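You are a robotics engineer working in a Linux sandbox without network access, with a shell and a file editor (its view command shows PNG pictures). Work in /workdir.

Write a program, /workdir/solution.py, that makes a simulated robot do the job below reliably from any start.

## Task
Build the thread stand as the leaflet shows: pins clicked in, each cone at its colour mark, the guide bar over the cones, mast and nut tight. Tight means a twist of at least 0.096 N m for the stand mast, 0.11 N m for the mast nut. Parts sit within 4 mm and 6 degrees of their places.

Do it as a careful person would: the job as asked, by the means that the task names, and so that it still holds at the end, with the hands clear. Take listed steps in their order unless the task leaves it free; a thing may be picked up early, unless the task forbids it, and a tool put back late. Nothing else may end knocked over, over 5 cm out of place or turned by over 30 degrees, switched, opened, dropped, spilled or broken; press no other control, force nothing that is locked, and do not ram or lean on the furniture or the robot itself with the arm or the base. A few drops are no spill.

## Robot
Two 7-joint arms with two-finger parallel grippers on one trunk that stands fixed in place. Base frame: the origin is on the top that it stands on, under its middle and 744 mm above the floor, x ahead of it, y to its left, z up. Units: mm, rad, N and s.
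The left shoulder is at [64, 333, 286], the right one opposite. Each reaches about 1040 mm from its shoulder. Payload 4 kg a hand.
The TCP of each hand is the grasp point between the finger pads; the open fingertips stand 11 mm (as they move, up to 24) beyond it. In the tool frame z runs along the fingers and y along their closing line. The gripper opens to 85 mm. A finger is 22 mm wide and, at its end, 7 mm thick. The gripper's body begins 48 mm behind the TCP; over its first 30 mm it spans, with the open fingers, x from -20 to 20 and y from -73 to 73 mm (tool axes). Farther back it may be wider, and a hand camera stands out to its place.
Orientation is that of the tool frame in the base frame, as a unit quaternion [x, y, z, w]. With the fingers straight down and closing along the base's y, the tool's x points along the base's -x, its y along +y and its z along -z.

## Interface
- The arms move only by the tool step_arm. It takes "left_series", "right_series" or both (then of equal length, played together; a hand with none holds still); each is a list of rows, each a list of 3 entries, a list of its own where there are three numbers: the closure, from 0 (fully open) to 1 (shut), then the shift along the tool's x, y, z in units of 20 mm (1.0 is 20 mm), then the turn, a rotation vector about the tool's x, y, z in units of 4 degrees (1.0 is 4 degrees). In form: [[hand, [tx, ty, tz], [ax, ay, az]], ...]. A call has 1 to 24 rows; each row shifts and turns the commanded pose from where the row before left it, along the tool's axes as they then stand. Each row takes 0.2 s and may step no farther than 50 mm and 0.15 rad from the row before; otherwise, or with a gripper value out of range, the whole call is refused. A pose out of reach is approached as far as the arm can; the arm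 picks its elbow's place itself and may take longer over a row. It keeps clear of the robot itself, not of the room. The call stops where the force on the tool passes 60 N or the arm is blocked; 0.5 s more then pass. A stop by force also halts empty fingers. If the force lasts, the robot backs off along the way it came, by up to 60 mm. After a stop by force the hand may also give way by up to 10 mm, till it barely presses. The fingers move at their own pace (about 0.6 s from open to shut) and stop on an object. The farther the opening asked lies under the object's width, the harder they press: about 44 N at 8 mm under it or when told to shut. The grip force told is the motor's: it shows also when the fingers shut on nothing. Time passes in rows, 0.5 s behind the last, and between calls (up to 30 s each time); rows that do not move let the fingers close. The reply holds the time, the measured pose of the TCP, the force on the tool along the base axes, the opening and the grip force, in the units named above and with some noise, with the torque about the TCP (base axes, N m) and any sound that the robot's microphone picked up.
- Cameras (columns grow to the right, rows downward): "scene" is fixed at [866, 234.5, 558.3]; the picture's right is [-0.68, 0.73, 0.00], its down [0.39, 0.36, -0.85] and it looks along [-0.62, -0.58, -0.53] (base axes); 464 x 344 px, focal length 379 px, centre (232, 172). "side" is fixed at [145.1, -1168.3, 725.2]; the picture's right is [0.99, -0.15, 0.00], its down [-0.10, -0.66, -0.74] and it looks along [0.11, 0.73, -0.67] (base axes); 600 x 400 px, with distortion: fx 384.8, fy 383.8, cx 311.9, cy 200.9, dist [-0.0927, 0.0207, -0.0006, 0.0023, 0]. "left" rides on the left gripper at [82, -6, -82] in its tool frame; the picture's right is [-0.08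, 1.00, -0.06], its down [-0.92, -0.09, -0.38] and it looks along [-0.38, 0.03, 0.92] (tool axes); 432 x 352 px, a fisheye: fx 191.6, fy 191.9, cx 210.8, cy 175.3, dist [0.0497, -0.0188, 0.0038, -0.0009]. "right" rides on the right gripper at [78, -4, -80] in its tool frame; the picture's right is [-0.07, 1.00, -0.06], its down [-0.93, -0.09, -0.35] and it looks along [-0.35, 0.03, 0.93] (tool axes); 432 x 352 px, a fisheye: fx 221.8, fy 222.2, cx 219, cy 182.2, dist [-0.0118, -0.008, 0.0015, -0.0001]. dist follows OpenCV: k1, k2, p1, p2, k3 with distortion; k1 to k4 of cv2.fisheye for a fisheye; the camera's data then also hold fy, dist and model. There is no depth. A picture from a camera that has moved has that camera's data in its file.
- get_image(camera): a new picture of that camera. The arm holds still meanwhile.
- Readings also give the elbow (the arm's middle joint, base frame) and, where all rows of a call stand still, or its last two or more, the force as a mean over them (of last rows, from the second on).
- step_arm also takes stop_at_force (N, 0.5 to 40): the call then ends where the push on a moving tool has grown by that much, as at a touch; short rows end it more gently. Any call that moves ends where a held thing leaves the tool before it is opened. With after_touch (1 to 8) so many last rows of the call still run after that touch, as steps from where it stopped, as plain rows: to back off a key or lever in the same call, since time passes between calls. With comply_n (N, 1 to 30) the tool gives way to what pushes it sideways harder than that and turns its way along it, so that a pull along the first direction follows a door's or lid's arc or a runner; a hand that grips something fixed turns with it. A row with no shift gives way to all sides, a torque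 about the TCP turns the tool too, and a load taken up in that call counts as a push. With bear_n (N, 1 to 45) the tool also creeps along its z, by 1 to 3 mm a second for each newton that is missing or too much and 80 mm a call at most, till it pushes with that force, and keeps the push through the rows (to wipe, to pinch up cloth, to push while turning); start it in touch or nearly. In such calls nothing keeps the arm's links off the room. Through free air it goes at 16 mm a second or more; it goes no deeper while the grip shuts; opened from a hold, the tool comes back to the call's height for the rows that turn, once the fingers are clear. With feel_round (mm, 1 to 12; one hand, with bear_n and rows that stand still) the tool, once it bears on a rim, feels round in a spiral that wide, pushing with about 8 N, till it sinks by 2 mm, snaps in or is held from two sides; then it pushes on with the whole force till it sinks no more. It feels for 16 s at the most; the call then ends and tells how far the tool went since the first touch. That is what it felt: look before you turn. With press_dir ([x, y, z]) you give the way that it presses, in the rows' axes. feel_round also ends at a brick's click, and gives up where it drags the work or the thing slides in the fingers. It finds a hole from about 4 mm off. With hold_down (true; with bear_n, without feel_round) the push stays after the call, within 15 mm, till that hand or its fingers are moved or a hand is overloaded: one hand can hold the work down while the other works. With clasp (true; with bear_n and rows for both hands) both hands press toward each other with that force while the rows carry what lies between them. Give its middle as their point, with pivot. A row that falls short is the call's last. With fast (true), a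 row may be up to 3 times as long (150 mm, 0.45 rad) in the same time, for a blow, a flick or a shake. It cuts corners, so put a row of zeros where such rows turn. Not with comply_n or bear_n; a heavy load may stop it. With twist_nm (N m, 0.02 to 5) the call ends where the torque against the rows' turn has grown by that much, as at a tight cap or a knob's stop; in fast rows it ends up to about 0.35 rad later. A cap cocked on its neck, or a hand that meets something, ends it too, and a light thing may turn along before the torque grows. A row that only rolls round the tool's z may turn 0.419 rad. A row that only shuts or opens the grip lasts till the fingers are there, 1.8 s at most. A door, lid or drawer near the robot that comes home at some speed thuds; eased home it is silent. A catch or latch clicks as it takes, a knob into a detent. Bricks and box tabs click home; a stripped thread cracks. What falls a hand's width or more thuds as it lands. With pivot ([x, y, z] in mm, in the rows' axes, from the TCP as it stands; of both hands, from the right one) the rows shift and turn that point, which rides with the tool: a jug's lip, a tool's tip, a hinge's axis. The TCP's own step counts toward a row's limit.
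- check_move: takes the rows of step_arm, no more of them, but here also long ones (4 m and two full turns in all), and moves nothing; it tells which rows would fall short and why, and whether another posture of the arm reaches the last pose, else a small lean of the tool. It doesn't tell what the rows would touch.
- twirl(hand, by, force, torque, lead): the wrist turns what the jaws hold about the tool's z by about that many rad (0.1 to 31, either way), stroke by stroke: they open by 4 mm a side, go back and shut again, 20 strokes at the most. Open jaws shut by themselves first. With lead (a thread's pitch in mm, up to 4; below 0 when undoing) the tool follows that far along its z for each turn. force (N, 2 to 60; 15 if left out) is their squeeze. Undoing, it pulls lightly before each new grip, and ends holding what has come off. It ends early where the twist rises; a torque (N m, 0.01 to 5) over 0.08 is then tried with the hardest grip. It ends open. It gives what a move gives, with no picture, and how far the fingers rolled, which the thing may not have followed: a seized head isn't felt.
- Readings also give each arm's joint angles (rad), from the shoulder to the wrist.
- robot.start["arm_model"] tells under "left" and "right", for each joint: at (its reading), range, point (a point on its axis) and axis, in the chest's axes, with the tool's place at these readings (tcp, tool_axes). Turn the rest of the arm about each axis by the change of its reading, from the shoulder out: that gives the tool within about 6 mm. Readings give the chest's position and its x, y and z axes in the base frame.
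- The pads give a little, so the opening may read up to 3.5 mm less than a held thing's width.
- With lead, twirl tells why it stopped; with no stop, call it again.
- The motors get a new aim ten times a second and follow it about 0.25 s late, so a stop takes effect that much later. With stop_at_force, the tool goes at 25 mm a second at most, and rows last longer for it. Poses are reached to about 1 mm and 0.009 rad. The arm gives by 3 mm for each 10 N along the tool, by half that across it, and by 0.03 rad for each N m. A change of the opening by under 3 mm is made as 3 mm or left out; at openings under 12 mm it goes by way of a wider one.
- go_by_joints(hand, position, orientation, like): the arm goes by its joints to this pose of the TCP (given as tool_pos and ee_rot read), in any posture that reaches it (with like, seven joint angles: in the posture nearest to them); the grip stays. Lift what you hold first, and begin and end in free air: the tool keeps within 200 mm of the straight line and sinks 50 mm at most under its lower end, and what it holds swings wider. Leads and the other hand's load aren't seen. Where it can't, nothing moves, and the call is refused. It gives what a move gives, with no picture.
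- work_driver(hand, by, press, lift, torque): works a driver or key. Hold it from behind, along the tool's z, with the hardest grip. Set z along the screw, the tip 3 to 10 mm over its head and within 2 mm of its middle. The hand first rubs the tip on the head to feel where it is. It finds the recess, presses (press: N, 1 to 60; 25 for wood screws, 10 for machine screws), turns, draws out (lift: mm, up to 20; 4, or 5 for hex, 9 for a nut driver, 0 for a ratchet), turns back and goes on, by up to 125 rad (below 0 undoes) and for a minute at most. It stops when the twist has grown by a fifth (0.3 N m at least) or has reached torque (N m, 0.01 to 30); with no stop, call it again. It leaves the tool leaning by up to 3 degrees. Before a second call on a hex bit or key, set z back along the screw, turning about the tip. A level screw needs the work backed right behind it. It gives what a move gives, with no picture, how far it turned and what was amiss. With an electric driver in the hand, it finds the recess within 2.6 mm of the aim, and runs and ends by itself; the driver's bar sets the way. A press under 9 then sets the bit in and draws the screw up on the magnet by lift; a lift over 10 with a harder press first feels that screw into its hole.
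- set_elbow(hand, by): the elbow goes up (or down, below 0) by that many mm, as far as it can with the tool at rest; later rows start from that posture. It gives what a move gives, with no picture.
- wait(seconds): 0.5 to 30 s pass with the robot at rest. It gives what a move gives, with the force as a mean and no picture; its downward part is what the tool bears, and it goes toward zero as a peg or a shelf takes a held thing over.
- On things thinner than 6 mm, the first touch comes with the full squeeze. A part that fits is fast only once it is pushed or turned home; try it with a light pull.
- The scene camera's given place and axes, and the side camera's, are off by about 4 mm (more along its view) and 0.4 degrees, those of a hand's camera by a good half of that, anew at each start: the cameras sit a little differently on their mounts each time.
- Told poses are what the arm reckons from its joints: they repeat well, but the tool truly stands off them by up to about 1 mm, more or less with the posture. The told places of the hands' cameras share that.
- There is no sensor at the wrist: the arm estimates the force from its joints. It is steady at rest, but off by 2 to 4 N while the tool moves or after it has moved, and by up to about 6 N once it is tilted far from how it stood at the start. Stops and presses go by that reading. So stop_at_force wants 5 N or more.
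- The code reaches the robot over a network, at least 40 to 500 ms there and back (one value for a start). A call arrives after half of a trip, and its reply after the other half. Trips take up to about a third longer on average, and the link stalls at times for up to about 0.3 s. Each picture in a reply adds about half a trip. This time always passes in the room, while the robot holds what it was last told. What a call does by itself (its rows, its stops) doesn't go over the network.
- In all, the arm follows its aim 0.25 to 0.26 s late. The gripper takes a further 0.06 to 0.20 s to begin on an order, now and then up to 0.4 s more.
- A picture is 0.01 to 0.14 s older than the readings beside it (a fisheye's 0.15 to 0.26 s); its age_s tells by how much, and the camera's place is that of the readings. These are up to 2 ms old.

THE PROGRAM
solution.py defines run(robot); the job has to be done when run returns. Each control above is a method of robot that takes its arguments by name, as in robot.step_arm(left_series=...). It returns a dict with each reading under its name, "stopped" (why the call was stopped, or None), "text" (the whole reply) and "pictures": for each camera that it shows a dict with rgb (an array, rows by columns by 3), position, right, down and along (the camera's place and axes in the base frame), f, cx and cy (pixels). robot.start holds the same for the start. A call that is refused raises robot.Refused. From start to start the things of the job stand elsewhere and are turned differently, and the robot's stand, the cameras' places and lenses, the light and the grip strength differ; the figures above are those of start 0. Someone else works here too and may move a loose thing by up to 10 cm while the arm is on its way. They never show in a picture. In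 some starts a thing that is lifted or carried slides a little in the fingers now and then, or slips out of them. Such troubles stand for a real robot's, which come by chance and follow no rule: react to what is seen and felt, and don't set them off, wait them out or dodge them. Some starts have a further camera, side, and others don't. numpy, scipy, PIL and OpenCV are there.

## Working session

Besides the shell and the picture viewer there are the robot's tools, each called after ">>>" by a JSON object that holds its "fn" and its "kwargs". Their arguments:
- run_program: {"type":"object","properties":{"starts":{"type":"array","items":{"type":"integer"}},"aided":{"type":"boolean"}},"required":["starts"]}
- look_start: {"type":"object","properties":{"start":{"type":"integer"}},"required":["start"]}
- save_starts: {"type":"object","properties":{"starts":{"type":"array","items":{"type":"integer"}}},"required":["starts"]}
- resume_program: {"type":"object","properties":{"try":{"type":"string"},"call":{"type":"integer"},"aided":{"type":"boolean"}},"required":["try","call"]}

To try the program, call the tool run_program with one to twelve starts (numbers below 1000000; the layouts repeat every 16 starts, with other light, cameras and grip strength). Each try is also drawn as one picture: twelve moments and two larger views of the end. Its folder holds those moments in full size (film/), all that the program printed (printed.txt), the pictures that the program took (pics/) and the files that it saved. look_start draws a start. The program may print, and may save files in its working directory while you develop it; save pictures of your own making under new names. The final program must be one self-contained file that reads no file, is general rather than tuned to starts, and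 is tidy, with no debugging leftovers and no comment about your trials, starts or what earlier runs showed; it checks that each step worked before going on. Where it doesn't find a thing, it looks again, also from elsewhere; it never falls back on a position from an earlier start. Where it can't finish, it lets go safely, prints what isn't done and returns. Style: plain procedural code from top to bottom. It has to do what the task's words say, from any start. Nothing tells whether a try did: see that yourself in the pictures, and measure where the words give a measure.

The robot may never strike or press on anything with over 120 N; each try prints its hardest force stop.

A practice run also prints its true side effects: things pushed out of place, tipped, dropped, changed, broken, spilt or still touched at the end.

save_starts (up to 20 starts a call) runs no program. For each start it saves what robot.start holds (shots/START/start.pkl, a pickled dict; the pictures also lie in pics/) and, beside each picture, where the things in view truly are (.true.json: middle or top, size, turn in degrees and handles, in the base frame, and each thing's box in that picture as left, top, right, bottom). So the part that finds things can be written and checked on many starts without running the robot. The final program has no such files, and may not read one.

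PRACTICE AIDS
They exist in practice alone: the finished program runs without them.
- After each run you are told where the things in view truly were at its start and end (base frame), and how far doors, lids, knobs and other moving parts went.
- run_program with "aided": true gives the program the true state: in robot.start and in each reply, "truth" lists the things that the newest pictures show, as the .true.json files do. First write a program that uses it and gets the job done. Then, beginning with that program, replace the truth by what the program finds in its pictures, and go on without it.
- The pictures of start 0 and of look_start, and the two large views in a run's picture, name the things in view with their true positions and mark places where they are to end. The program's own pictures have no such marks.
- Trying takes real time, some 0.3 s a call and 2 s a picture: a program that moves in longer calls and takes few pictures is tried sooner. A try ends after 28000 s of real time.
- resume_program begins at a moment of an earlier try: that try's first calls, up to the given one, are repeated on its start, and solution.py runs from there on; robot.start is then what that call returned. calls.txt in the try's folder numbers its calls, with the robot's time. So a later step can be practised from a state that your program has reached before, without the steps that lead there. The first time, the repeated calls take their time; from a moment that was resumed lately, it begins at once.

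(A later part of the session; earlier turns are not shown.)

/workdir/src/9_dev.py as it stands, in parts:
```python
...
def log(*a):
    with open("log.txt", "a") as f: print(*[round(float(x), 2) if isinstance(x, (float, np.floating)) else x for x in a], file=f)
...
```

View /workdir/dev/a.png

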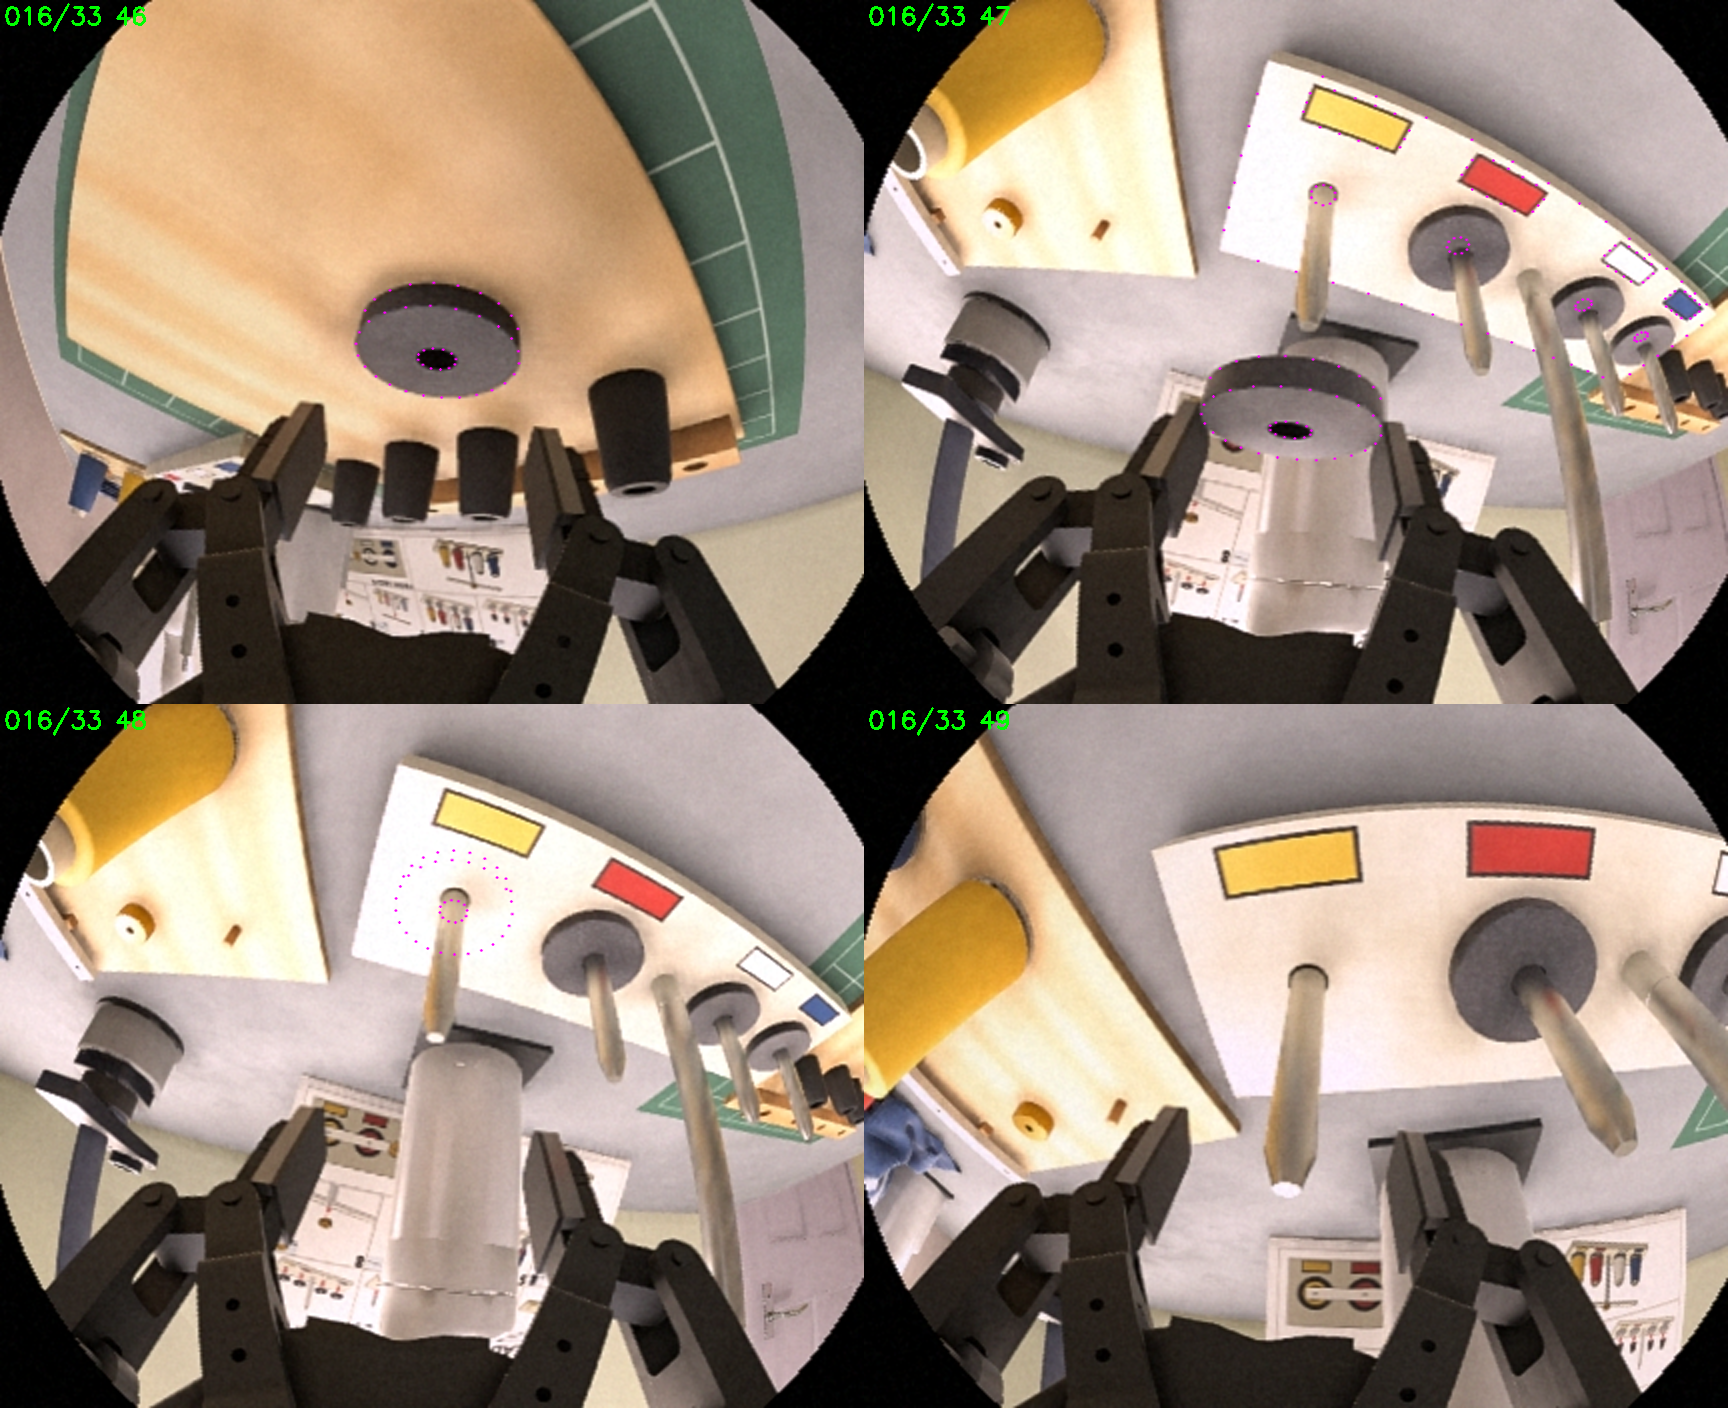

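```bash
cd /workdir && cat > dev/sum.py <<'E'
import sys,re,glob
kind=sys.argv[2]
for f in sorted(glob.glob(f'/workdir/runs/{sys.argv[1]}*/log.txt')):
    for b in open(f).read().split('===== ')[1:]:
        if not b.startswith(kind): continue
        L=b.split('\n');g=lambda k,n=0:([re.sub(r'\s+',' ',l[len(k):]) for l in L if l.startswith(k)] or [''])[n]
        pl=g('plan '+kind).replace('[',' ').replace(']','').split()
        if not pl and not g('placed'): continue
        print(f.split('start')[1].split('/')[0],L[0][len(kind):],'lean',pl[2:3],'hi',pl[-1:],'hov',g('hover '+kind)[:5],'held',g('held').split('free')[0],'off',g('off'),'dep',g('depth',-1)[:5],'|',g('placed').split('] [')[0],'|',g('pressed'),'LEFT' if 'left the tool' in b else '','FEEL' if b.count('depth')>1 else '',g('SETBACK'))
E
python dev/sum.py 016 pad | tr -d "'"
```

```text
32  -52.0 0 lean [-16.0] hi [15.38] hov  0.78 held  0.6 [-0.76 0.28 -0. ]  off  [ 0.25 -0.15 3.19] dep  61.6 |  0.5 [-0.18 0.19 -1.67 |    
32  52.0 0 lean [-24.0] hi [15.38] hov  0.76 held  0.63 [-0.82 0.32 0. ]  off  [-0.26 0.11 3.23] dep  61.7 |  0.58 [-0.29 0.36 -2.01 |    
32  -128.0 0 lean [-8.0] hi [15.38] hov  0.74 held  0.49 [-0.77 0.18 -0. ]  off  [-0.49 -0.09 3.43] dep  61.7 |  0.57 [ 0.03 0.19 -1.95 |    
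32  128.0 0 lean [-16.0] hi [15.38] hov  0.74 held  0.53 [-0.12 0.07 -0. ]  off  [-0.32 -0.36 2.39] dep  |  0.58 [-0.35 -0.06 -2.06 |  LEFT  
33  -52.0 0 lean [-8.0] hi [15.69] hov  0.74 held  0.5 [-0.6 0.02 -0. ]  off  [-1.06 -0.33 3.25] dep  |  0.55 [-0.11 0.12 -0.89 |  LEFT  
33  52.0 0 lean [-24.0] hi [15.69] hov  0.81 held  0.55 [-0.24 -0.15 -0. ]  off  [0.28 0.33 2.27] dep  62.7 |  0.53 [-0.3 -0.17 -1.19 |    
33  -128.0 0 lean [0.0] hi [23.53] hov  0.73 held  0.39 [-0.16 -0.12 0. ]  off  [ 0.01 -0.59 2.86] dep  55.0 |  0.55 [-0.45 -0.32 -0.61 |    
33  128.0 0 lean [-32.0] hi [15.69] hov  0.8  held  0.65 [-0.35 0.2 0. ]  off  [0.27 0.58 3.52] dep  |  0.03 [0.04 0.12 0.71 |  LEFT   the pad is not on its seat
34  -52.0 0 lean [-16.0] hi [15.41] hov  0.74 held  0.5 [-0.79 0.38 0. ]  off  [-0.42 -0.56 3.28] dep  62.3 |  0.5 [-0.22 0.41 -1.48 |    
34  52.0 0 lean [-32.0] hi [15.41] hov  0.74 held  0.56 [-0.6 0.05 0. ]  off  [-0.26 -0.23 2.42] dep  61.1 |  0.49 [ 0.12 -0.74 -1.14 |    
34  -128.0 0 lean [-8.0] hi [23.12] hov  0.73 held  0.32 [-0.36 -0.04 -0. ]  off  [-0.42 -0.25 3.43] dep  54.3 |  0.55 [ 0.35 0.47 -1.39 |    
34  128.0 0 lean [-16.0] hi [15.41] hov  0.75 held  0.57 [-1.07 0.38 0. ]  off  [-0.19 0.18 2.47] dep  61.2 |  0.51 [-0.46 0.11 -2.38 |    
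35  -52.0 0 lean [-16.0] hi [15.19] hov  0.72 held  0.48 [-0.2 0.18 0. ]  off  [-0.53 -0.14 2.77] dep  60.5 |  0.49 [ 0.25 0.18 -0.88 |    
35  52.0 0 lean [-16.0] hi [15.19] hov  0.73 held  0.45 [ 0.3 0.06 -0. ]  off  [-0.65 0.4 2.52] dep  60.4 |  0.46 [-0.51 0.02 -0.76 |    
35  -128.0 0 lean [-8.0] hi [15.19] hov  0.67 held  0.4 [-0.52 0.07 -0. ]  off  [0.8 0.3 2.48] dep  60.7 |  0.51 [-0.29 -0.46 -1.23 |    
35  128.0 0 lean [-8.0] hi [15.19] hov  0.65 held  0.46 [ 0.27 0.1 -0. ]  off  [-0.36 -0.32 3. ] dep  60.7 |  0.5 [ 0.33 0.13 -1.35 |    
38  -52.0 0 lean [-16.0] hi [15.] hov  0.73 held  0.48 [-0.05 0.14 0. ]  off  [ 1.09 -0.53 3.01] dep  59.9 |  0.49 [ 0.16 0.24 -0.61 |    
38  52.0 0 lean [-16.0] hi [15.] hov  0.73 held  0.56 [-0.06 0.16 0. ]  off  [0.18 0.87 2.86] dep  60.1 |  0.55 [-0.33 0.18 -0.76 |    
38  -128.0 0 lean [-8.0] hi [15.] hov  0.66 held  0.4 [-0.55 0.16 0. ]  off  [-0.72 -0.16 2.67] dep  |  0.49 [-0.06 0.13 -0.79 |  LEFT  
38  128.0 0 lean [-16.0] hi [15.] hov  0.71 held  0.52 [-0.28 0.14 -0. ]  off  [0.73 0.32 2.74] dep  59.7 |  0.54 [-0.07 0.3 -0.98 |    
39  -52.0 0 lean [-8.0] hi [15.28] hov  0.67 held  off  dep  |  |  LEFT   the pad is not in the fingers
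39  -52.0 1 lean [-8.0] hi [15.28] hov  0.71 held  0.53 [-0.42 0.24 -0. ]  off  [ 0.78 -0.03 2.35] dep  60.9 |  0.5 [-0.52 0.14 -1.  |    
39  52.0 0 lean [-16.0] hi [15.28] hov  0.71 held  0.58 [-0.3 0.33 -0. ]  off  [-0.44 0.26 2.53] dep  61.6 |  0.49 [-0.61 0.24 -1.41 |    
39  -128.0 0 lean [0.0] hi [22.92] hov  0.64 held  0.51 [-0.63 0.22 0. ]  off  [ 0.64 -0.41 3.2 ] dep  53.6 |  0.55 [ 0.15 -0.07 -0.84 |    
39  128.0 0 lean [-8.0] hi [15.28] hov  0.67 held  0.52 [-0.23 0.14 -0. ]  off  [0.17 0.44 2.96] dep  |  0.47 [-0.46 0.27 -1.39 |  LEFT  
40  -52.0 0 lean [-24.0] hi [15.73] hov  0.76 held  0.6 [-0.97 -0.09 0. ]  off  [-0.06 0.04 3.35] dep  62.5 |  0.5 [-0.07 0.25 -1.69 |    
40  52.0 0 lean [-24.0] hi [15.73] hov  0.77 held  0.62 [ 0.31 -0.13 -0. ]  off  [ 0.18 -0.36 3.18] dep  |  0.47 [-0.5 0.1 -1.42 |  LEFT  
40  -128.0 0 lean [-8.0] hi [23.6] hov  0.67 held  0.45 [-0.91 -0.03 -0. ]  off  [ 0.19 -0.63 3.22] dep  |  0.49 [-0.63 -0.28 -0.35 |  LEFT  
40  128.0 0 lean [-24.0] hi [15.73] hov  0.75 held  0.43 [-0.03 0.13 -0. ]  off  [-0.37 0.53 3.91] dep  62.5 |  0.5 [-0.25 0.28 -1.32 |    
41  -52.0 0 lean [-8.0] hi [14.88] hov  0.64 held  0.47 [-0.13 0.18 0. ]  off  [ 0.05 -0.67 1.92] dep  59.3 |  0.46 [ 0.13 0.41 -0.5  |    
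41  52.0 0 lean [-8.0] hi [14.88] hov  0.67 held  0.5 [-0.3 0.1 -0. ]  off  [-0.1 0.64 2.73] dep  59.3 |  0.46 [ 0.33 0.02 -0.96 |    
41  -128.0 0 lean [8.0] hi [14.88] hov  0.59 held  0.51 [-0.38 -0.02 0. ]  off  [-0.11 -0.85 3.01] dep  59.6 |  0.57 [ 0.69 -0.32 -0.31 |    
41  128.0 0 lean [0.0] hi [14.88] hov  0.67 held  0.52 [ 0.06 -0.05 0. ]  off  [-0.15 -0.05 2.06] dep  59.3 |  0.51 [ 0.2 -0.18 -0.75 |    
42  -52.0 0 lean [-8.0] hi [14.85] hov  0.68 held  0.43 [-0.39 0.06 -0. ]  off  [ 0.35 -0.3 3.09] dep  59.6 |  0.53 [-0.22 -0.05 -0.54 |    
42  52.0 0 lean [-32.0] hi [29.7] hov  0.76 held  0.54 [ 0.06 -0.07 -0. ]  off  [-0.11 -0.99 3.09] dep  44.4 |  0.55 [-0.34 -0.38 -0.42 |    
42  -128.0 0 lean [0.0] hi [14.85] hov  0.64 held  0.43 [-0.27 0.01 -0. ]  off  [0.37 0.29 2.62] dep  58.9 |  0.51 [-0.13 -0.31 -0.73 |    
42  128.0 0 lean [-32.0] hi [7.42] hov  0.75 held  0.64 [-0.38 -0.2 0. ]  off  [0.12 0.44 3.14] dep  |  0.49 [ 0.22 -0.19 -1.01 |  LEFT  
```

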